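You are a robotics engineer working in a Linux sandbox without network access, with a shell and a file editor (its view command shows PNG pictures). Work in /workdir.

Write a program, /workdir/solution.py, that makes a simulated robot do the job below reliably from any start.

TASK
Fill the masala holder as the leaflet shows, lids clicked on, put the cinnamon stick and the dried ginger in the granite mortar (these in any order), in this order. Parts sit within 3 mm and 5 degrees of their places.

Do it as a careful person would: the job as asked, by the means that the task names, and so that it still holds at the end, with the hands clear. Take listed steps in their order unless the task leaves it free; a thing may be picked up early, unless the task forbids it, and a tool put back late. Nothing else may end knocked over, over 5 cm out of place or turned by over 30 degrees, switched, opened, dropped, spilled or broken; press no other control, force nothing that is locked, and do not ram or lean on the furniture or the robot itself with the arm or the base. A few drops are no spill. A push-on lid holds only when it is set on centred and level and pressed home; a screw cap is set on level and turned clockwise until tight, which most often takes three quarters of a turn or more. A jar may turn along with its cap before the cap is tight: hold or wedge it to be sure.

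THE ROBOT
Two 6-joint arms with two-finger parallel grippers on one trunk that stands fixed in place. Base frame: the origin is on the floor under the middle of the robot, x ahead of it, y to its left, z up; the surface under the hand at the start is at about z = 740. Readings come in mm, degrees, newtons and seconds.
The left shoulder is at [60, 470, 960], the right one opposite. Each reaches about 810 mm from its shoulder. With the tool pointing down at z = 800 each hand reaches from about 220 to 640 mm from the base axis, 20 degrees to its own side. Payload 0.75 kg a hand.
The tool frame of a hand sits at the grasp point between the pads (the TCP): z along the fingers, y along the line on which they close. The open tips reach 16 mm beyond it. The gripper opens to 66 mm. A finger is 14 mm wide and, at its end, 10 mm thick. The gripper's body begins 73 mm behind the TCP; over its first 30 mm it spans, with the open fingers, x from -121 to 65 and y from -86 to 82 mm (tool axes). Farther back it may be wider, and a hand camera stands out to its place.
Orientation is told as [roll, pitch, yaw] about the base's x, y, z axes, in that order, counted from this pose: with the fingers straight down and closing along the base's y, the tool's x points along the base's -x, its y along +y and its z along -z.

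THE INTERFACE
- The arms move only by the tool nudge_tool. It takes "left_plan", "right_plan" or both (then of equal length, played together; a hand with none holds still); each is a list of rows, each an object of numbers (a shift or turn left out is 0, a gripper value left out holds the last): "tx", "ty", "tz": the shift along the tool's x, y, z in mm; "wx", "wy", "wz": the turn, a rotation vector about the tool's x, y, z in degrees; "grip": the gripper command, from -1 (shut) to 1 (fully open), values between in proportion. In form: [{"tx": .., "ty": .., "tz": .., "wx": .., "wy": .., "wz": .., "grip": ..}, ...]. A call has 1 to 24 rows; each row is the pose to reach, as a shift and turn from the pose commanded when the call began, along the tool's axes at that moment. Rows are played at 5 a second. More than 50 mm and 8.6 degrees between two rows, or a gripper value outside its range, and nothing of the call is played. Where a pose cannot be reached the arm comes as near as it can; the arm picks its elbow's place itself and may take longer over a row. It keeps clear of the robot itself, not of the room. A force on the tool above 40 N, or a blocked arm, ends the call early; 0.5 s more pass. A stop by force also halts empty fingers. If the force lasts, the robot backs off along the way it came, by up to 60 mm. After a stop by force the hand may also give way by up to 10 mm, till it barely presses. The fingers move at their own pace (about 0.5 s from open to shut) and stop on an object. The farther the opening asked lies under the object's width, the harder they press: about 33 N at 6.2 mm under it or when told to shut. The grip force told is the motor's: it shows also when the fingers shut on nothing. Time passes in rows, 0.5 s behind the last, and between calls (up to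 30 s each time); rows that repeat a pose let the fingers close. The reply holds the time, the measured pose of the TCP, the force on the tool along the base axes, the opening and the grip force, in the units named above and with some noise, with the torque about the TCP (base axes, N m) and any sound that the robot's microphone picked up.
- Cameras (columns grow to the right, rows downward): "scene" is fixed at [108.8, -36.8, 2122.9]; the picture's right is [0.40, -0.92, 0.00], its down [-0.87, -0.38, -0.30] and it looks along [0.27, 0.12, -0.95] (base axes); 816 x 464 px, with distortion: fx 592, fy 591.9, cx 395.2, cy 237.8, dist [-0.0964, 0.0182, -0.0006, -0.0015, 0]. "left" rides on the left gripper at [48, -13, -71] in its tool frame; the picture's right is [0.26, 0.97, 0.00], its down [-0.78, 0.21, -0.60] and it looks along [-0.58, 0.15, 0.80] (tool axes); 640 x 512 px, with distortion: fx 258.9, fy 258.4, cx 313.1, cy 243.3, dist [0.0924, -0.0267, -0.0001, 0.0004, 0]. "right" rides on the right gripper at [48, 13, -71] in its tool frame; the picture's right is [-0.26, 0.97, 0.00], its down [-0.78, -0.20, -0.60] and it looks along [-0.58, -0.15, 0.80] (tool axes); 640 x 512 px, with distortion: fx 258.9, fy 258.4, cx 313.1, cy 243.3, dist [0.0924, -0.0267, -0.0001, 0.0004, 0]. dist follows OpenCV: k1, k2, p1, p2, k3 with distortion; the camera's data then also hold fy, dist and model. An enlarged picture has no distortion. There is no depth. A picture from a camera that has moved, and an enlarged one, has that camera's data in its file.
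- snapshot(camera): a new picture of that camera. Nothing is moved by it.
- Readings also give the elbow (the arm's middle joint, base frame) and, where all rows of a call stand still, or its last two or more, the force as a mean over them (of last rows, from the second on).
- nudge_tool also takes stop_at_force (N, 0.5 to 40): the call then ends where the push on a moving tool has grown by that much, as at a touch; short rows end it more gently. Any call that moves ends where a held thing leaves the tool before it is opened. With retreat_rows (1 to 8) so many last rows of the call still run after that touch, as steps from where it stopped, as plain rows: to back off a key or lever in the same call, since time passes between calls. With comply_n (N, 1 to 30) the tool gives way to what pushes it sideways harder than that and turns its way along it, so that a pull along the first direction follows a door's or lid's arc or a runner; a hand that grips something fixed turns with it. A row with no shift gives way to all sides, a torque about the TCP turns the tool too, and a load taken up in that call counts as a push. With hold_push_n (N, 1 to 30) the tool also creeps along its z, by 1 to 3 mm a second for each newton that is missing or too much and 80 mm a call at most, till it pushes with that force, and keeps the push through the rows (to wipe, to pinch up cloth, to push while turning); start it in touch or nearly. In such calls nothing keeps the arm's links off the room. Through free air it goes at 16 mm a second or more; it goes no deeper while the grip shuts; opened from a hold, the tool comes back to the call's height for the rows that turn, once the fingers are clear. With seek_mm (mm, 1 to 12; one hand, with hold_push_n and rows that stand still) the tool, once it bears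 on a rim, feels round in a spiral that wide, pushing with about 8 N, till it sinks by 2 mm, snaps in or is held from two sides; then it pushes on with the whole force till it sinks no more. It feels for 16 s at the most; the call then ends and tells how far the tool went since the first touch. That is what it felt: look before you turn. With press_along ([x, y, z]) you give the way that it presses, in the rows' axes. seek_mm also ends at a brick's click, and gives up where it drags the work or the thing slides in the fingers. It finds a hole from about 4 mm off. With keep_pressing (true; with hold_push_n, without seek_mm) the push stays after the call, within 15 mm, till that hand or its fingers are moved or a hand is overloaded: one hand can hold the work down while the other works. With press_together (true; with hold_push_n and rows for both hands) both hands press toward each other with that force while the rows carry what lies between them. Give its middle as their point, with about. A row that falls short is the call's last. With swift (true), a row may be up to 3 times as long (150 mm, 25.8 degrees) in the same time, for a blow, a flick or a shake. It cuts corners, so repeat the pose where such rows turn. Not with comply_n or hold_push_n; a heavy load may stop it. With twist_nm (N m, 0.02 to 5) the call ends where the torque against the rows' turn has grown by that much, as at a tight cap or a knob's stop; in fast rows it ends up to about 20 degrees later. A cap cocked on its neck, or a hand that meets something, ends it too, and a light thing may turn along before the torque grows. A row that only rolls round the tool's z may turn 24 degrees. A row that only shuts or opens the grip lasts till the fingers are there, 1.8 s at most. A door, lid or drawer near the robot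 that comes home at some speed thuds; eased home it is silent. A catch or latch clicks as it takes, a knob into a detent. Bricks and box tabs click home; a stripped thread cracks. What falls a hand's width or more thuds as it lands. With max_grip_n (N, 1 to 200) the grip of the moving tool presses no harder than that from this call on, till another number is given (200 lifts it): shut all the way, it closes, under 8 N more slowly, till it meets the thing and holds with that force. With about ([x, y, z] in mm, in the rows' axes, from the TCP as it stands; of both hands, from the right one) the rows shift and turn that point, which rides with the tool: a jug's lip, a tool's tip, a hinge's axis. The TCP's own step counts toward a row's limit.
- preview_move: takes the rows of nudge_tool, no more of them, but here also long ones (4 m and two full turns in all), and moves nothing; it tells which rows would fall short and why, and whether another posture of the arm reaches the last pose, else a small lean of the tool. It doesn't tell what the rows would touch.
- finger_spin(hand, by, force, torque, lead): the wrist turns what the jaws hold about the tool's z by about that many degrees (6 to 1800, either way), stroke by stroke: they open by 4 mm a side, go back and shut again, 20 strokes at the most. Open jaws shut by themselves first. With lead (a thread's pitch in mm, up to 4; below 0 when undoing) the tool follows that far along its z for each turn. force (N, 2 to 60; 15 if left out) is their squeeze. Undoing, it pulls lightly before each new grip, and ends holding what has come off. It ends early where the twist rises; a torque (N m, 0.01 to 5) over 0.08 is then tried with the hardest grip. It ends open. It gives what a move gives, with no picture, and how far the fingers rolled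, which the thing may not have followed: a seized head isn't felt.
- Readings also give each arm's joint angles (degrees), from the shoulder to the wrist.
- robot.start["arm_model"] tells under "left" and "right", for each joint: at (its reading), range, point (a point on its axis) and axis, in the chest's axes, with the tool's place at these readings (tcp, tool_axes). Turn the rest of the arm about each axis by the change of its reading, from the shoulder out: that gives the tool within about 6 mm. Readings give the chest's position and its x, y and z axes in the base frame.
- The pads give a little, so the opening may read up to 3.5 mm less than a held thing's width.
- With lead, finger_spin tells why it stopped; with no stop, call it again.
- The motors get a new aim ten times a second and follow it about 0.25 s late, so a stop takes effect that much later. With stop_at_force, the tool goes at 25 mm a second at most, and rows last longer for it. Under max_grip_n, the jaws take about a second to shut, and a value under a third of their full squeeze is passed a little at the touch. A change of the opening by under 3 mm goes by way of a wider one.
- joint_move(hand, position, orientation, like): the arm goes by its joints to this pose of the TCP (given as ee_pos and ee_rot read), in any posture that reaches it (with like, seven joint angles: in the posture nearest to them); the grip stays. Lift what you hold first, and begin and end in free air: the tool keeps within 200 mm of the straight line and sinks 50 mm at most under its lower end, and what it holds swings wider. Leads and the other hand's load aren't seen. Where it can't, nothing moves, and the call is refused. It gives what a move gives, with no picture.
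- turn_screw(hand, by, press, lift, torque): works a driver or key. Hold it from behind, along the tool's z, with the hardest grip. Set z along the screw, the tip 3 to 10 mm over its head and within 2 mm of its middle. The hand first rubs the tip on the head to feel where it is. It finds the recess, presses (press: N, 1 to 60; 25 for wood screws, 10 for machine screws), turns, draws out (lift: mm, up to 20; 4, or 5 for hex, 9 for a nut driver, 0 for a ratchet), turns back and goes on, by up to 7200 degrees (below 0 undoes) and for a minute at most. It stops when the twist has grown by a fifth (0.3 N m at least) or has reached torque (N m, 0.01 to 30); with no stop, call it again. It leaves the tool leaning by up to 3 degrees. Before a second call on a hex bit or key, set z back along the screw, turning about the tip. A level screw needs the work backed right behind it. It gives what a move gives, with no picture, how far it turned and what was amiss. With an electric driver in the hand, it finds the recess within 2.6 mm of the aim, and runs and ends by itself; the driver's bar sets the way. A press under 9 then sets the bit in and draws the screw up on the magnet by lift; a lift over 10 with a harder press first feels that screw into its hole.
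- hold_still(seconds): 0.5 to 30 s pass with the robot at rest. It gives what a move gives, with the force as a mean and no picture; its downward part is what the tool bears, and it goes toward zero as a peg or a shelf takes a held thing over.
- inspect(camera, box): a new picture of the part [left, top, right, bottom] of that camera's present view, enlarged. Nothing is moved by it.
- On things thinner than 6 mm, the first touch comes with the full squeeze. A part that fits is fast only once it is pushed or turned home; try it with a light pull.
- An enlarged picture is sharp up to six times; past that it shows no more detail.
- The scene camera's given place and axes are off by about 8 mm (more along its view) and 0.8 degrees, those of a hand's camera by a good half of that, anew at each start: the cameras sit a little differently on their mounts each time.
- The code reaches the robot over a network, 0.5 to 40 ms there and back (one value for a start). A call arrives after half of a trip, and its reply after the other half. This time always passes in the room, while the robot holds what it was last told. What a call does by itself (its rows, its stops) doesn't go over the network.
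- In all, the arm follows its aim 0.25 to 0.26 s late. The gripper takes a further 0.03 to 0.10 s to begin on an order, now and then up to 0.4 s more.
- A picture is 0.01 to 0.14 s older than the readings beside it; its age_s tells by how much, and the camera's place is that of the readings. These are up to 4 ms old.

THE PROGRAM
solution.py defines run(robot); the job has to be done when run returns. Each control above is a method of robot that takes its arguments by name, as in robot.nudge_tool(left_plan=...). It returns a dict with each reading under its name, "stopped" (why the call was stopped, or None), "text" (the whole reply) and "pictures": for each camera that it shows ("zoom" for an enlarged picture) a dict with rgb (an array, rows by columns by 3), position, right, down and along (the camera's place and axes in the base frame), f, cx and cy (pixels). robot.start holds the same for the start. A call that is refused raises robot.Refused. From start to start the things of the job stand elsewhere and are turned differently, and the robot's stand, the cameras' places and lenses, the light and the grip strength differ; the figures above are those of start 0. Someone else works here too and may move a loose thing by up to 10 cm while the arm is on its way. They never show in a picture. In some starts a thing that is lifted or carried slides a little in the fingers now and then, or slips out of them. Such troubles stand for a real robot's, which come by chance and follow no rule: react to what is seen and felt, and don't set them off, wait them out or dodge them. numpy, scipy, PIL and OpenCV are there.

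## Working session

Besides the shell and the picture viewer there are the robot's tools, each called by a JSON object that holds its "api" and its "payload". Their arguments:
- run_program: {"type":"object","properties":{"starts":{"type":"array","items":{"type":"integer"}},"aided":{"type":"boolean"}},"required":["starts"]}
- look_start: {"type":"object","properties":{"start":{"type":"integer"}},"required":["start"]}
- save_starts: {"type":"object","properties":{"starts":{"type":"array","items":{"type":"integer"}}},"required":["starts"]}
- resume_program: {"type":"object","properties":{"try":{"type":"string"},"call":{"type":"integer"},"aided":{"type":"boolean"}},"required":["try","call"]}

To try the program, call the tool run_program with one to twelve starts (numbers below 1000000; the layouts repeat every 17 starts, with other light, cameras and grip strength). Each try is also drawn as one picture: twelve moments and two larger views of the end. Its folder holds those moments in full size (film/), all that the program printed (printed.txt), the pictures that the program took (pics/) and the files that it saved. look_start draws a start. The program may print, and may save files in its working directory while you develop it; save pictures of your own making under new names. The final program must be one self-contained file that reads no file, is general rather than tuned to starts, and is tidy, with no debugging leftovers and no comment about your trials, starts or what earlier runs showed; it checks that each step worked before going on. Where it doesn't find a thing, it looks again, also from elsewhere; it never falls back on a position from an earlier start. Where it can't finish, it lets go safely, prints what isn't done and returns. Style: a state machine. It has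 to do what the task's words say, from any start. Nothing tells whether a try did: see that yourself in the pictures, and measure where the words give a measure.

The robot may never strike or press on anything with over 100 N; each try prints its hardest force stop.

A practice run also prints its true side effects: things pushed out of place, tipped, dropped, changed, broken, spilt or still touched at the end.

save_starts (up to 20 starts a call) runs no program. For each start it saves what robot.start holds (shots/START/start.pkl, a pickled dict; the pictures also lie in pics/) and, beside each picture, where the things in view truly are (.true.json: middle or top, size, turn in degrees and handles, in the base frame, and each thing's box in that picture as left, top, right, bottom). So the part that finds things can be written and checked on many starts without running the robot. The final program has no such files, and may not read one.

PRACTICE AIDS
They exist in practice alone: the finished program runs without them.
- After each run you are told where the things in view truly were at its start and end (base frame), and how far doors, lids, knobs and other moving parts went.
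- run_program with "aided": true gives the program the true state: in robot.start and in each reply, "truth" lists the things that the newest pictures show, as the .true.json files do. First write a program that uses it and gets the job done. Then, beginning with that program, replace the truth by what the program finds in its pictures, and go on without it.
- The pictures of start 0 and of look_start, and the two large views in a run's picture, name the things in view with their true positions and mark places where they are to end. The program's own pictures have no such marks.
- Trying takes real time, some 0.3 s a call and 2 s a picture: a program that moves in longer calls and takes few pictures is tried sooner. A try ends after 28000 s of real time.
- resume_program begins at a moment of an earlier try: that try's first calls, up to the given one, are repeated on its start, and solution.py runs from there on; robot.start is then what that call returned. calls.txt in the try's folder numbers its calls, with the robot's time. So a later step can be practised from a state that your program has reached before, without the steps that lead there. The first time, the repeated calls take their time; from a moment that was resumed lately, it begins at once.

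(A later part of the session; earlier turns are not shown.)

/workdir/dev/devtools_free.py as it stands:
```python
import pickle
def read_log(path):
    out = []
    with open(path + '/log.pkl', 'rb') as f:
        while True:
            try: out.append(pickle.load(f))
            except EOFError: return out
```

```bash
cd /workdir && cat src/60_job.py; ls dev
```

```text
# ---------------------------------------------------------------- the job

MOST_SETBACKS, MOST_MOVES = 8, 90
FEELING = [np.zeros(3)] * 2 + [radius * rot_z(angle + radius)[:, 0]
                               for radius in (1.3, 2.6, 4.0) for angle in np.arange(6) * np.pi / 3]


class Setback(Exception):
    """A step did not work out; the job looks afresh and goes on from what it sees."""


class Job:
    """The state machine: each state is a method that returns the next one.

    wake - survey - calibrate - survey, and then for each thing
    choose - approach - grasp - carry - aim - insert - press - release - check - survey.
    A step that fails leads by way of recover to a new survey.
    """

    def __init__(self, robot):
        self.robot = robot
        self.arms = [Arm(robot, hand) for hand in SIDES]
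        self.world = World()
        self.boxes = zoom_boxes(Picture.of(robot.start["pictures"]["scene"]))
        self.done, self.checked, self.searched_for = [], set(), set()
        self.move = self.held = self.away = self.calibrated_on = None
        self.setbacks = self.moves = self.tries = 0

    def run(self):
        state = self.wake
        while state:
            note('%6.1f' % max(arm.reply['time_s'] for arm in self.arms), state.__name__)  #DEV
            try:
                state = state()
            except (Setback, Stopped, self.robot.Refused) as trouble:
                note('SETBACK', repr(trouble))  #DEV
                print("Setback:", trouble)
                self.setbacks += 1
                state = self.recover if self.setbacks < 2 * MOST_SETBACKS else None
        for seat in SEATS:
            if seat not in self.done:
                print("Not done:", seat.title)

    # What is known

    def planner(self):
        return Planner(self.arms, self.world, self.done)

    def sight(self, arm):
        return Sight(arm, self.world.things + self.planner().placed, self.held)

    def shortage(self, name):
        """How many more things of this name are still needed than are seen lying about."""
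        return sum(seat.name == name for seat in self.planner().left) - len(self.world.named(name))

    def missing(self):
        return {seat.name for seat in SEATS if self.shortage(seat.name) > 0}

    def holding(self):
        return self.held is not None and -6 < self.move.arm.opening - GRIPS[self.held.kind_name].width < 5

    def tool_over(self, height):
        """The tool's pose that has the held thing this high over the place where it is to end."""
        return shifted(self.move.end, UP * height) @ inverse(self.held.pose)

    def height_over(self):
        return (self.move.arm.tool @ self.held.pose)[2, 3] - self.move.end[2, 3]

    # Ways of the arms; only one at a time is away from its resting place

    def travel(self, arm, goal, **options):
        if self.away not in (None, arm):
            self.park()
        self.away = arm
        arm.run_along(route(arm, goal, self.planner().terrain(), self.held), 36 if self.held is None else 24, **options)

    def park(self):
        if self.away is not None:
            self.travel(self.away, self.away.model.tool(self.away.resting(90 * DEG)))
            self.away = None

    # States that find things out

    def wake(self):
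        for arm in self.arms:
            arm.jump(pose((330, 380 * arm.side, 1030), aimed(0, 0)))
            arm.sweep(arm.resting(40 * DEG), opening=WIDE_OPEN)
            arm.sweep(arm.resting(90 * DEG))
        return self.survey

    def survey(self):
        """See from above where everything is, and whether all that was put in place is there."""
        self.park()
        tiles = [Picture.of(self.robot.inspect(camera="scene", box=box)["pictures"]["zoom"]) for box in self.boxes]
        snap_count(len(tiles))  #DEV
        if not self.world.take_in(stitch(tiles)):
            raise Setback("the holder is not in sight")
        for seat in self.world.update(self.done):
            note('    not shown', seat.title, seat in self.checked, self.shortage(seat.name))  #DEV
            if seat not in self.checked or self.shortage(seat.name) < 0:
                self.done.remove(seat)
        if set(self.done) - self.checked:
            self.setbacks = 0
        self.checked = set(self.done)
        note('   ', snap_count(0), 'holder', self.world.holder[:2, 3], '%.1f' % (yaw_of(self.world.holder) / DEG), ' '.join('%s(%.0f,%.0f,%.0f/%.0f)' % (t.name[:3], *t.pose[:3, 3], lean_of(t.pose) / DEG) for t in self.world.things))  #DEV
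        if self.calibrated_on is not None:
            if np.abs(as_step(inverse(self.calibrated_on) @ self.world.holder) / spread(2, 0.7)).max() > 1:
                for arm in self.arms:
                    arm.model.forget()
            self.calibrated_on = None
        return self.choose if all(arm.model.views for arm in self.arms) else self.calibrate

    def calibrate(self):
        """Learn each arm's errors from pictures of the holder."""
        self.moves += 1
        if self.setbacks >= MOST_SETBACKS or self.moves > MOST_MOVES:
            return self.finish
        holder = self.calibrated_on = self.world.holder
        for arm in self.arms:
            model, worst = arm.model, 0
            for goal in itertools.islice(viewpoints(arm, self.planner().terrain()), 0 if model.views else 12):
                self.travel(arm, goal)
                sight = self.sight(arm)
                fit = sight.holder(holder, *((spread(15, 3), 21, 2) if model.views else (spread(25, 5), 50, 6)))
                fit = sight.holder(fit.pose, spread(15, 3))
                if fit.support > 0.5 and fit.count > 100:
                    model.views.append((arm.joints, holder @ inverse(fit.pose) @ sight.picture.camera))
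                    arm.teak = teak_tone(sight.picture, fit.pose)
                    worst = model.solve()
                if len(model.views) == 7 or worst > 7:
                    break
            note('   ', arm.hand, len(model.views), 'worst %.1f' % worst, 'offsets', model.numbers[:6] / DEG, 'base', model.numbers[12:15], 'mount', model.numbers[15:18])  #DEV
            if len(model.views) < 4 or worst > 7:
                model.forget()
                raise Setback(f"the {arm.hand} hand's pictures of the holder do not agree")
        return self.survey

    def search(self):
        """Look with the hands' cameras for what the scene camera does not show."""
        self.searched_for |= self.missing()
        for arm in self.arms:
            for goal in overviews(arm, self.planner().terrain()):
                if self.missing():
                    self.travel(arm, goal)
                    self.world.add_from(stitch([arm.picture()]), arm.teak, self.missing(), self.done)
                    snap_count()  #DEV
        return self.choose

    def choose(self):
        planner = self.planner()
        self.moves, self.tries = self.moves + 1, 0
        if not planner.due or self.setbacks >= MOST_SETBACKS or self.moves > MOST_MOVES:
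            return self.finish
        if self.missing() - self.searched_for:
            return self.search
        pull = planner.pull()
        self.move = planner.room_for(pull) or pull if pull else planner.next_move()
        if self.move is None:
            self.searched_for = set()
            raise Setback(f"no way is seen to get the {planner.due[0].title}")
        if self.move is pull:
            return self.draw_holder
        note('   ', self.move.thing.name, self.move.arm.hand, 'to', self.move.seat and self.move.seat.title, 'tilt %.0f effort %.1f' % (np.arcsin(-self.move.grasp[2, 0]) / DEG, self.move.effort))  #DEV
        return self.approach

    # States that handle things

    def draw_holder(self):
        """Draw the holder a little nearer with the shut fingers."""
        pull = self.move
        arm = pull.arm
        self.travel(arm, shifted(pull.start, 70 * UP), opening=0)
        start = self.holder_seen(arm) @ inverse(self.world.holder) @ pull.start
        arm.glide(shifted(start, 20 * UP))
        arm.glide(start, 6, free=False)
        if arm.tool[2, 3] > start[2, 3] + 6:
            raise Setback("the fingers missed the hollow")
        way = (pull.end - pull.start)[:3, 3]
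        arm.glide(shifted(start, way + 3 * unit(way) - 3 * UP), 6, free=False)
        note('    pulled', arm.tool[:3, 3] - start[:3, 3], way, pull.holder[:2, 3], yaw_of(pull.holder) / DEG)  #DEV
        arm.glide(shifted(arm.tool, -8 * unit(way)), 6, free=False)
        arm.glide(shifted(arm.tool, 60 * UP), free=False)
        self.world.holder = pull.holder
        return self.survey

    def holder_seen(self, arm):
        """Where the hand's camera sees the holder; it looks again from higher up if it sees too little."""
        for reach in (6, 18):
            sight = self.sight(arm)
            fit = sight.holder(self.world.holder, spread((reach / 2, reach / 2, 2), (0.25, 0.25, reach / 6)), reach, 2)
            note('    holder', as_step(inverse(self.world.holder) @ fit.pose) / spread(1, 1), 'support %.2f %d' % (fit.support, fit.count))  #DEV
            if fit.support > 0.6 and fit.count > 18:
                return fit.pose
            arm.glide(shifted(arm.tool, 45 * UP))
        raise Setback("the holder is not where it was")

    def locate(self, reach):
        """Take the pose of the thing that is to be picked up from a picture of the hand's camera."""
        move = self.move
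        thing, kind = move.thing, move.thing.kind
        on_holder = within(self.world.holder, HOLDER_SIZE, move.start[:3, 3], -15)
        askew = on_holder or kind.round and len(self.world.leanings(move.start)) > 1
        sigma = spread((5, 5, 5 if on_holder else 2 if kind.round else 1),
                       (*[6 if askew else 0.3] * 2, 0.01 if kind.round else 4))
        fit = self.sight(move.arm).thing(thing, move.start, sigma, reach)
        note('    found', fit.pose[:3, 3] - move.start[:3, 3], 'lean %.1f (%.1f) yaw %.1f support %.2f %d' % (lean_of(fit.pose) / DEG, lean_of(move.start) / DEG, wrap(yaw_of(fit.pose) - yaw_of(move.start)) / DEG, fit.support, fit.count))  #DEV
        if fit.support < 0.75 * kind.least_support:
            self.world.things.remove(thing)
            raise Setback(f"the {thing.title} is not where it was")
        thing.pose = move.start = fit.pose
        return move.start @ move.grasp

    def approach(self):
        move = self.move
        goal = move.start @ move.grasp
        self.travel(move.arm, shifted(goal, UP * max(BOARD_TOP + 88 - goal[2, 3], 45)),
                    opening=GRIPS[move.thing.kind_name].opening)
        room, first_look = joint_room(move.arm.model.rough_joints(self.locate(9))), not move.thing.measured
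        move.thing.measured = True
        return self.choose if room < -0.3 * DEG or first_look and move.effort > 25 else self.grasp

    def grasp(self):
        move = self.move
        arm, thing, grip = move.arm, move.thing, GRIPS[move.thing.kind_name]
        goal, pad = move.start @ move.grasp, 8 * UP
        arm.glide(shifted(goal, UP * (thing.kind.size[2] - grip.tips + 8)))
        goal = self.locate(0)
        arm.trim(pad, apply(goal, pad), 2.5, 2)
        arm.glide(goal, 10, free=False)
        arm.trim(pad, apply(goal, pad), 1.5, 3)
        if arm.tool[2, 3] > goal[2, 3] + 2.5:
            arm.sink(arm.tool[2, 3] - goal[2, 3])
        note('    at', (inverse(goal) @ arm.tool)[:3, 3], 'dz %.1f' % (arm.tool[2, 3] - goal[2, 3]), 'q2 %.1f q5 %.1f' % tuple(arm.joints[[1, 4]] / DEG))  #DEV
        if arm.tool[2, 3] > goal[2, 3] + 6:
            raise Setback(f"the fingers do not get down beside the {thing.title}")
        where = inverse(arm.tool) @ thing.pose
        where[1, 3] -= apply(where, move.grip_point)[1]
        arm.grip(0)
        note('    width', arm.opening, arm.reply[arm.hand + '_finger_force'])  #DEV
        self.held = Thing(thing.name, where)
        if not self.holding():
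            raise Setback(f"the {thing.title} is not between the fingers")
        arm.load = thing.kind.mass
        self.world.things.remove(thing)
        return self.carry

    def carry(self):
        move = self.move
        self.travel(move.arm, self.tool_over(18 + (move.seat.depth if move.seat else 0)))
        return self.aim

    def aim(self):
        """See how the thing sits in the fingers, and where exactly it has to go."""
        move = self.move
        arm, seat = move.arm, move.seat
        if not self.holding():
            raise Setback(f"the {self.held.title} has slipped out")
        planned = self.tool_over(0)
        sight = self.sight(arm)
        fit = sight.in_hand(move.grip_point)
        note('    in hand', as_step(inverse(self.held.pose) @ fit.pose) / spread(1, 1), 'support %.2f %d' % (fit.support, fit.count), 'width', arm.opening)  #DEV
        if fit.support > 0.7 * self.held.kind.least_support:
            self.held.pose = fit.pose
        if joint_room(arm.model.rough_joints(self.tool_over(0))) < -1.5 * DEG:
            if seat is not None:
                raise Setback(f"the {self.held.title} has shifted in the fingers")
            where = planned @ self.held.pose
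            lowest = apply(where, self.held.kind.footprint(2))[:, 2].min()
            move.end = shifted(where, UP * (self.world.surface(where[:3, 3]) - lowest))
        if seat is None:
            return self.set_down
        holder = self.holder_seen(arm)
        move.end = holder @ inverse(move.holder) @ move.end
        move.holder = holder
        if seat.name == "lid":
            tin = min((thing for thing in sight.things if thing.kind_name == "tin"), key=lambda thing: apart(thing.pose, move.end))
            below = move.end @ flat(0, 0, -41.5)
            fit = sight.thing(tin, below, spread((1.5, 1.5, 1), (0.3, 0.3, 0.01)))
            note('    tin', fit.pose[:3, 3] - below[:3, 3], 'support %.2f %d' % (fit.support, fit.count))  #DEV
            if fit.support > 0.3:
                move.end = shifted(move.end, (fit.pose - below)[:3, 3] * [1, 1, 0])
        return self.insert if seat.depth else self.set_down

    def set_down(self):
        self.move.arm.glide(self.tool_over(-1), 8, free=False)
        if self.height_over() > 2.5 and self.move.seat is None:
            self.move.arm.sink(min(self.height_over(), 6))
        note('    down', (self.move.arm.tool @ self.held.pose - self.move.end)[:3, 3], self.move.arm.reply[self.move.arm.hand + '_wrist_force'])  #DEV
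        return self.release

    def insert(self):
        """Lower the thing into its seat; where it meets the rim, feel about for the way in."""
        move = self.move
        arm, depth = move.arm, move.seat.depth
        foot, target = self.held.pose[:3, 3], move.end[:3, 3]
        def miss(): return (apply(arm.tool, foot) - target).round(1), round(lean_of(arm.tool @ self.held.pose) / DEG, 1), arm.reply[arm.hand + '_wrist_force'], arm.sounds  #DEV
        arm.sounds.clear()
        arm.glide(self.tool_over(depth + 6), 6)
        arm.trim(foot, target)
        note('    trimmed', *miss())  #DEV
        arm.sink(self.height_over() - depth + 7)
        note('    entered', *miss())  #DEV
        for offset in FEELING:
            if self.height_over() < depth - 3.5:
                arm.glide(self.tool_over(-2), 6, free=False)
                note('    down', *miss())  #DEV
                break
            arm.trim(foot, target + offset, 0.4, 2)
            note('    feel', offset[:2], *miss())  #DEV
        if self.height_over() < depth / 2 + 1:
            return self.press if move.seat.name == "lid" else self.release
        self.tries += 1
        if self.tries > 2:
            raise Setback(f"the {self.held.title} does not go in")
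        arm.relax()
        arm.glide(self.tool_over(depth + 18), 8, free=False)
        return self.aim

    def press(self):
        """Press the held lid down till it clicks, but not so hard that the fingers slide off it."""
        arm = self.move.arm
        for _ in range(7):
            if arm.clicked or self.height_over() < -4.5:
                break
            arm.push(3)
            note('    press', (arm.tool @ self.held.pose - self.move.end)[:3, 3], arm.reply[arm.hand + '_wrist_force'], arm.sounds)  #DEV
        return self.release

    def release(self):
        move = self.move
        arm = move.arm
        move.thing = Thing(self.held.name, arm.tool @ self.held.pose)
        self.world.things.append(move.thing)
        self.held, arm.load, self.tries = None, 0.0, 0
        arm.relax()
        arm.grip(arm.opening + 10)
        arm.glide(shifted(arm.tool, 45 * UP), free=False)
        return self.check if move.seat else self.survey

    def check(self):
        """See from close by whether the thing sits in its place."""
        move = self.move
        arm, thing, seat = move.arm, move.thing, move.seat
        if seat.depth:
            sight = self.sight(arm)
            holder = sight.holder(move.holder, spread((3, 3, 2), (0.25, 0.25, 1)), 6, 2)
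            fit = sight.thing(thing, move.end, spread(4, (4, 4, 0.01 if thing.kind.round else 4)), 3)
            off = inverse(holder.pose @ seat.pose) @ fit.pose
            note('    check', off[:3, 3], 'lean %.1f yaw %.1f' % (lean_of(off) / DEG, yaw_of(off) / DEG), 'support %.2f %d holder %.2f %d' % (fit.support, fit.count, holder.support, holder.count), arm.sounds)  #DEV
            seen = fit.support > thing.kind.least_support and holder.support > 0.5
            amiss = seen and (np.linalg.norm(off[:2, 3]) > 4.5 or off[2, 3] > 5.5 or lean_of(off) > 7 * DEG)
            thing.pose = self.world.holder @ seat.pose @ off if seen else thing.pose
            if seat.name == "lid" and not arm.clicked:
                return self.choose if amiss or self.tries else self.press_from_above
            if amiss and seat.name != "lid":
                return self.choose
            if seen:
                self.checked.add(seat)
                self.setbacks = 0
        self.world.things.remove(thing)
        self.done.append(seat)
        return self.survey

    def press_from_above(self):
        """Press a lid that lies on its tin home with the shut fingertips."""
        move = self.move
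        arm = move.arm
        self.tries += 1
        rotation = arm.tool[:3, :3]
        tip = np.array([4.0 * np.sign(-rotation[2, 0]), 0, 16])
        goal = pose(apply(move.end, 15 * UP) - rotation @ tip, rotation)
        arm.glide(shifted(goal, 12 * UP), 8, opening=0)
        arm.trim(tip, move.end[:3, 3], 1.5)
        arm.glide(shifted(goal, -UP), 5, free=False)
        for _ in range(8):
            if not arm.clicked:
                arm.push(4)
                note('    push', (arm.tool - goal)[:3, 3], arm.reply[arm.hand + '_wrist_force'], arm.sounds)  #DEV
        arm.relax()
        arm.glide(shifted(goal, 30 * UP), free=False)
        arm.grip(WIDE_OPEN)
        return self.check

    # States that end a step or the job

    def recover(self):
        """Take a thing that is still held back to where it came from; else let go and rise."""
        arm = self.away
        if arm is None:
            return self.survey if self.world.board is not None or self.setbacks < MOST_SETBACKS else None
        holding = self.holding()
        if not holding:
            self.held, arm.load = None, 0.0
        arm.relax()
        if not holding:
            arm.grip(min(arm.opening + 12, WIDE_OPEN))
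        arm.glide(shifted(arm.tool, UP * np.clip(850 - arm.tool[2, 3], 15, 30 if holding else 70)), free=False)
        arm.resync()
        if holding:
            self.move.end, self.move.seat = self.move.start, None
            return self.carry
        return self.survey

    def finish(self):
        self.park()


def run(robot):
    Job(robot).run()
build.py
data.py
devtools.py
devtools_free.py
e_fine.py
exp_base.py
fingers_outline.txt
g.py
o.sh
plot.py
rs.py
sh.py
sol.py
t_plan.py
t_survey.py
tops.py
tr.py
u.py
vis0.py
```

```bash
cd /workdir && cat dev/devtools.py dev/build.py dev/rs.py dev/sh.py dev/o.sh; ls runs; ls runs/016_start8 | head; wc -l runs/016_start8/calls.txt; head -20 runs/016_start8/calls.txt | cut -c1-200
```

```text
import pickle as _pickle, time as _time
np.set_printoptions(precision=2, suppress=True, linewidth=200)
_FILES = {}
def _file(name, mode):
    if name not in _FILES: _FILES[name] = open(name, mode, buffering=0 if 'b' in mode else 1)
    return _FILES[name]
def note(*a): print(*a, file=_file('out.txt', 'w'))
def keep(**k): _pickle.dump(k, _file('log.pkl', 'wb'))
def trace(arm, part, opening):
    keep(what='move', hand=arm.hand, rows=len(part), command=backward(arm.hand, part[-1]), joints=arm.joints, load=arm.load, opening=opening,
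         reply={k: v for k, v in arm.reply.items() if k not in ('pictures', 'truth')})
def read_log(path):
    out = []
    with open(path + '/log.pkl', 'rb') as f:
        while True:
            try: out.append(_pickle.load(f))
            except EOFError: return out
_COUNT = [0]
def snap_count(n=1):
    _COUNT[0] += n; return _COUNT[0]
"""build.py [extra.py] -> dev/sol.py (with dev lines); with an argument also writes solution.py; 'final' strips the dev lines"""
import glob,sys,os
src=''.join(open(f).read() for f in sorted(glob.glob('/workdir/src/*.py')))
dev=open('/workdir/dev/devtools.py').read()
open('/workdir/dev/sol.py','w').write(src+dev)
if __name__=='__main__':
    if sys.argv[1]=='final':
        out=''.join(l for l in src.splitlines(True) if not l.rstrip().endswith('#DEV'))
    elif sys.argv[1]=='dev': out=src+dev
    else: out=src+dev+open(sys.argv[1]).read()
    compile(out,'solution.py','exec'); open('/workdir/solution.py','w').write(out); print(len(out.splitlines()),'lines')
"""replay sights of a run"""
import build
from sol import *
from u import *
import glob,os,pickle
from devtools_free import read_log
class FA: pass
def sights(d):
    files=sorted(glob.glob(d+'/pics/*.png'),key=lambda f:int(os.path.basename(f).split('_')[0]))
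    files=[f for f in files if not os.path.basename(f).startswith('000')]
    out=[]
    for e in read_log(d):
        if e['what']=='sight':
            e['file']=files[e['number']-1]; e['call']=int(os.path.basename(e['file']).split('_')[0]); out.append(e)
    return out
def mk(e):
    s=Sight.__new__(Sight); f,c,cam,dist=e['picture']
    s.picture=Picture(cv2.imread(e['file'])[:,:,::-1].copy(),f,c,cam,dist); s.tool=e['tool']; s.opening=e['opening']
    s.things=[Thing(n,p) for n,p in e['things']]; s.held=e['held'] and Thing(*e['held'])
    return s
def canvas(s,k=2,gain=1.0): return cv2.resize(np.clip(s.picture.rgb*gain,0,255).astype(np.uint8),None,fx=k,fy=k,interpolation=cv2.INTER_CUBIC)
def dots(im,s,outline,col,k=2):
    pts=outline.points if hasattr(outline,'points') else outline
    if len(pts)==0: return
    for u,v in s.picture.project(pts):
        if abs(u)<2000 and abs(v)<2000: cv2.circle(im,(int((u+.5)*k*16-8),int((v+.5)*k*16-8)),20,col,-1,cv2.LINE_AA,4)
def text(im,t): cv2.putText(im,t,(6,24),0,0.7,(255,255,0),2)
"""sh.py run ncols scale call.. : overlay of what the program believed"""
import sys
from rs import *
d='runs/'+sys.argv[1]; S={e['call']:e for e in sights(d)}
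ims=[]
for c in sys.argv[4:]:
    c=int(c)
    if c in S:
        s=mk(S[c]); im=canvas(s,2,1.2)
        if s.held: dots(im,s,outliner(s.held.kind.shape,s.picture,s.solids(s.held)[-1:])(s.tool@s.held.pose),(255,0,0))
        for t in s.things: dots(im,s,outliner(t.kind.shape,s.picture,s.solids(t))(t.pose),(0,255,0))
    else:
        im=cv2.imread(glob.glob(f'{d}/pics/{c:03d}_*.png')[0])[:,:,::-1]; im=cv2.resize(im,(1280,int(1280*im.shape[0]/im.shape[1])))
    text(im,str(c)); k=float(sys.argv[3])/2
    ims.append(cv2.resize(im[:800],None,fx=k,fy=k,interpolation=cv2.INTER_AREA))
save('/tmp/m.png',grid(ims,int(sys.argv[2])))
#!/bin/bash
# o.sh run t0 t1 [width]
awk -v a=${2:-0} -v b=${3:-99999} '/^ *[0-9]+\.[0-9] [a-z_]+$/ {t=$1; if ($2=="approach"||$2=="recover"||$2=="search"||$2=="draw_holder"||$2=="press_from_above") if (t>=a&&t<=b) print; next} t>=a&&t<=b {print}' runs/$1/out.txt | cut -c1-${4:-170} | sed 's/  */ /g'
002_start0
003_start0
004_start0
004_start1
004_start17
004_start5
005_start0
005_start6
006_start0
006_start6
007_start6
008_start13
008_start2
008_start3
009_start0
010_start0
010_start1
010_start10
010_start11
010_start2
010_start3
010_start4
010_start5
010_start6
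010_start7
010_start8
010_start9
011_start12
011_start13
011_start14
011_start15
011_start16
012_start1
012_start2
013_start4
013_start9
014_start10
014_start2
015_start3
015_start8
016_start1
016_start10
016_start11
016_start13
016_start3
016_start8
calls.txt
film
film.png
log.pkl
out.txt
pics
printed.txt
solution.py
603 runs/016_start8/calls.txt
1 1.6 s joint_move
2 3.5 s nudge_tool
3 6.4 s nudge_tool
4 7.8 s joint_move
5 9.7 s nudge_tool
6 12.6 s nudge_tool
7 12.6 s inspect
8 12.7 s inspect
9 12.8 s inspect
10 12.9 s inspect
11 12.9 s inspect
12 13.0 s inspect
13 13.0 s inspect
14 13.1 s inspect
15 13.1 s inspect
16 23.6 s nudge_tool
17 23.6 s snapshot
18 29.5 s nudge_tool
19 31.2 s nudge_tool
20 31.2 s snapshot
```

```bash
cd /workdir && cut -c1-210 runs/016_start8/out.txt | head -120
```

```text
   0.0 wake
  12.6 survey
    9 holder [504.53 -40.92] -89.9 mor(472,-336,746/0) pep(435,387,744/12) tea(689,80,744/9) car(538,461,740/0) clo(317,131,746/0) lid(512,292,746/0) lid(488,192,746/0) lid(654,333,746/0) lid(661,193,746/0) pes
  12.6 calibrate
    left 7 worst 2.8 offsets [ 0.25  0.04 -0.86 -1.86 -2.3  -0.34] base [-8.35  7.88  2.18] mount [-8.48 -2.02 10.76]
    right 7 worst 1.2 offsets [ 0.86  0.3  -0.39 -3.55  0.54  2.1 ] base [-1.49  8.48  1.6 ] mount [0.16 3.54 5.  ]
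 116.5 survey
    32 holder [504.53 -40.91] -89.9 mor(472,-336,746/0) pep(435,387,744/12) car(538,461,740/0) tea(687,77,744/11) clo(317,130,746/0) lid(512,292,746/0) lid(488,192,746/0) lid(654,333,746/0) lid(661,192,746/0) p
 122.1 choose
    tea left to None tilt 66 effort 29.8
 122.1 approach
    found [ 0.77  1.35 -3.3 ] lean 11.0 (10.9) yaw 0.1 support 0.68 78
 140.2 choose
    tea left to None tilt 66 effort 36.3
 140.2 approach
    found [-0.96 -0.42 -0.37] lean 11.2 (11.0) yaw -0.0 support 0.64 68
 151.9 grasp
    found [0.68 0.18 0.09] lean 11.1 (11.2) yaw 0.0 support 0.71 90
    at [2.61 0.71 0.58] dz -2.5 q2 68.1 q5 13.9
    width 42.9 32.8
 156.0 carry
 168.5 aim
    in hand [ 0.04 -0.57  0.05 -0.54  0.36  0.  ] support 0.72 73 width 42.9
 168.5 set_down
    down [ 0.46 -0.72  2.26] [-3.7, 4.4, 3.7]
 170.1 release
 173.7 survey
    45 holder [504.53 -40.91] -89.9 mor(472,-336,746/0) pep(435,387,744/12) car(538,461,740/0) tea(335,-135,746/0) clo(317,131,746/0) lid(512,292,746/0) lid(488,192,746/0) lid(654,333,746/0) lid(661,193,746/0) 
 180.2 choose
    cardamom left to cardamom tin in its well tilt 39 effort 6.0
 180.2 approach
    found [3.01 1.04 1.15] lean 0.0 (0.0) yaw 0.0 support 0.81 104
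 191.6 grasp
    found [-0.16 -0.02  0.02] lean 0.2 (0.0) yaw 0.0 support 0.80 117
    at [-0.06  0.24  1.04] dz -0.8 q2 48.6 q5 71.4
    width 42.6 32.4
 196.3 carry
 206.2 aim
    in hand [ 0.45 -0.4   1.06 -0.34  0.27 -0.  ] support 0.74 113 width 42.6
    holder [-1.02 -1.25 -1.42 -0.27  0.15 -0.01] support 0.91 132
 206.2 insert
    trimmed [ 0.3  0.4 14.2] 0.4 [-0.4, -0.6, -0.8] []
    entered [-0.7 -0.4  5.6] 0.1 [-3.3, 3.1, 1.9] []
    down [0.6 0.2 0.5] 0.3 [-6.8, 5.2, 2.4] []
 211.8 release
 215.5 check
    check [-0.91 -0.   -0.5 ] lean 0.6 yaw 47.3 support 0.71 101 holder 0.88 129 []
 215.5 survey
    59 holder [504.51 -40.92] -89.9 mor(471,-336,746/0) pep(435,387,744/12) clo(317,130,746/0) tea(335,-135,746/0) lid(512,292,746/0) lid(488,192,746/0) lid(654,333,746/0) lid(661,193,746/0) pes(577,-323,746/0)
 222.1 choose
    clove left to clove tin in its well tilt 24 effort 2.9
 222.1 approach
    found [ 0.85 -1.48  2.48] lean 0.2 (0.0) yaw 0.0 support 0.70 114
 229.7 grasp
    found [-0.01 -0.41  0.56] lean 0.4 (0.2) yaw 0.0 support 0.75 125
    at [-0.69  1.26  0.05] dz 0.2 q2 27.4 q5 30.5
    width 43.1 32.7
 235.0 carry
 242.1 aim
    in hand [ 1.26 -0.2   0.04 -0.04  0.27  0.  ] support 0.67 108 width 43.1
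    holder [-0.53 -0.68 -0.11 -0.1   0.04 -0.02] support 0.99 102
 242.1 insert
    trimmed [ 1.2  0.  14.2] 0.8 [-3.6, 3.6, 0.8] []
    entered [ 3.  -1.7  8.8] 1.3 [-3.3, 1.9, 3.6] []
    feel [0. 0.] [-0.8  0.6  3.1] 0.5 [-1.2, 1.1, 0.8] []
    down [ 0.   0.3 -0.9] 0.1 [-4.3, 3.3, 1.9] []
 251.1 release
 254.8 check
    check [-1.72  0.38 -0.47] lean 0.6 yaw 52.3 support 0.67 109 holder 0.99 112 []
 254.8 survey
    73 holder [504.19 -40.8 ] -89.9 mor(472,-336,746/0) pep(435,387,744/12) tea(335,-135,746/0) lid(512,292,746/0) lid(488,192,746/0) lid(654,333,746/0) lid(661,193,746/0) pes(577,-323,746/0) sco(352,-224,746/0
 261.5 choose
    pepper left to None tilt 0 effort 5.1
 261.5 approach
    found [ 3.6  -1.25  2.47] lean 12.6 (11.7) yaw -0.0 support 0.83 139
 274.4 grasp
    found [0.02 0.1  0.16] lean 12.7 (12.6) yaw -0.0 support 0.78 129
    at [-0.99 -0.1  -0.89] dz 0.9 q2 27.4 q5 44.5
    width 42.8 33.1
 279.9 carry
 286.5 aim
    in hand [ 0.85 -0.3   0.38 -0.19  0.01  0.01] support 0.75 121 width 42.8
 286.5 set_down
    down [-0.08 -1.48  0.9 ] [1.2, -0.8, 8.5]
 288.2 release
 292.0 survey
    85 holder [504.19 -40.79] -89.9 mor(472,-336,746/0) tea(335,-135,746/0) pep(333,54,746/0) lid(512,292,746/0) lid(488,192,746/0) lid(654,333,746/0) lid(661,193,746/0) pes(577,-323,746/0) sco(352,-224,746/0) 
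 296.4 choose
    pepper right to pepper tin in its well tilt 16 effort 1.8
 296.4 approach
    found [ 0.79  0.85 -0.11] lean 0.3 (0.0) yaw 0.0 support 0.81 136
 304.9 grasp
    found [-0.32  0.33  0.07] lean 0.4 (0.3) yaw 0.0 support 0.83 140
    at [ 1.62 -0.66  1.75] dz -2.1 q2 48.7 q5 45.5
    width 42.9 32.8
 309.0 carry
 313.6 aim
    in hand [ 0.17 -0.88  1.43  0.21  0.46 -0.  ] support 0.76 126 width 42.9
    holder [ 0.4  -0.26  0.18 -0.01  0.1   0.16] support 1.00 163
 313.6 insert
    trimmed [ 0.3  0.1 12.6] 0.3 [1.9, 1.0, 1.2] []
    entered [-0.6 -0.2  6.6] 0.2 [0.1, -0.4, 1.0] []
    down [ 1.3 -0.  -0.2] 0.3 [0.2, 0.4, 1.8] []
 319.7 release
 323.5 check
    check [-1.21  1.53 -1.81] lean 1.0 yaw 127.2 support 0.75 126 holder 0.99 177 []
 323.5 survey
    99 holder [504.13 -40.82] -89.9 mor(472,-336,746/0) tea(335,-135,746/0) lid(512,292,746/0) lid(488,192,746/0) lid(654,333,746/0) lid(661,193,746/0) pes(577,-323,746/0) sco(352,-224,746/0) cin(377,195,746/0)
 330.1 choose
    tea right to tea tin in its well tilt 8 effort 1.1
 330.1 approach
    found [ 0.43  1.28 -0.63] lean 0.2 (0.0) yaw 0.0 support 0.79 132
 336.9 grasp
    found [-0.21  0.55  0.13] lean 0.3 (0.2) yaw 0.0 support 0.82 137
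    at [-0.   -0.93 -0.53] dz 0.5 q2 28.2 q5 35.0
    width 42.8 33.0
 341.7 carry
 346.6 aim
    in hand [ 1.25 -1.27  0.9  -0.15 -0.24 -0.  ] support 0.75 122 width 42.8
    holder [ 0.37 -0.33  0.5  -0.06 -0.    0.1 ] support 0.95 128
```

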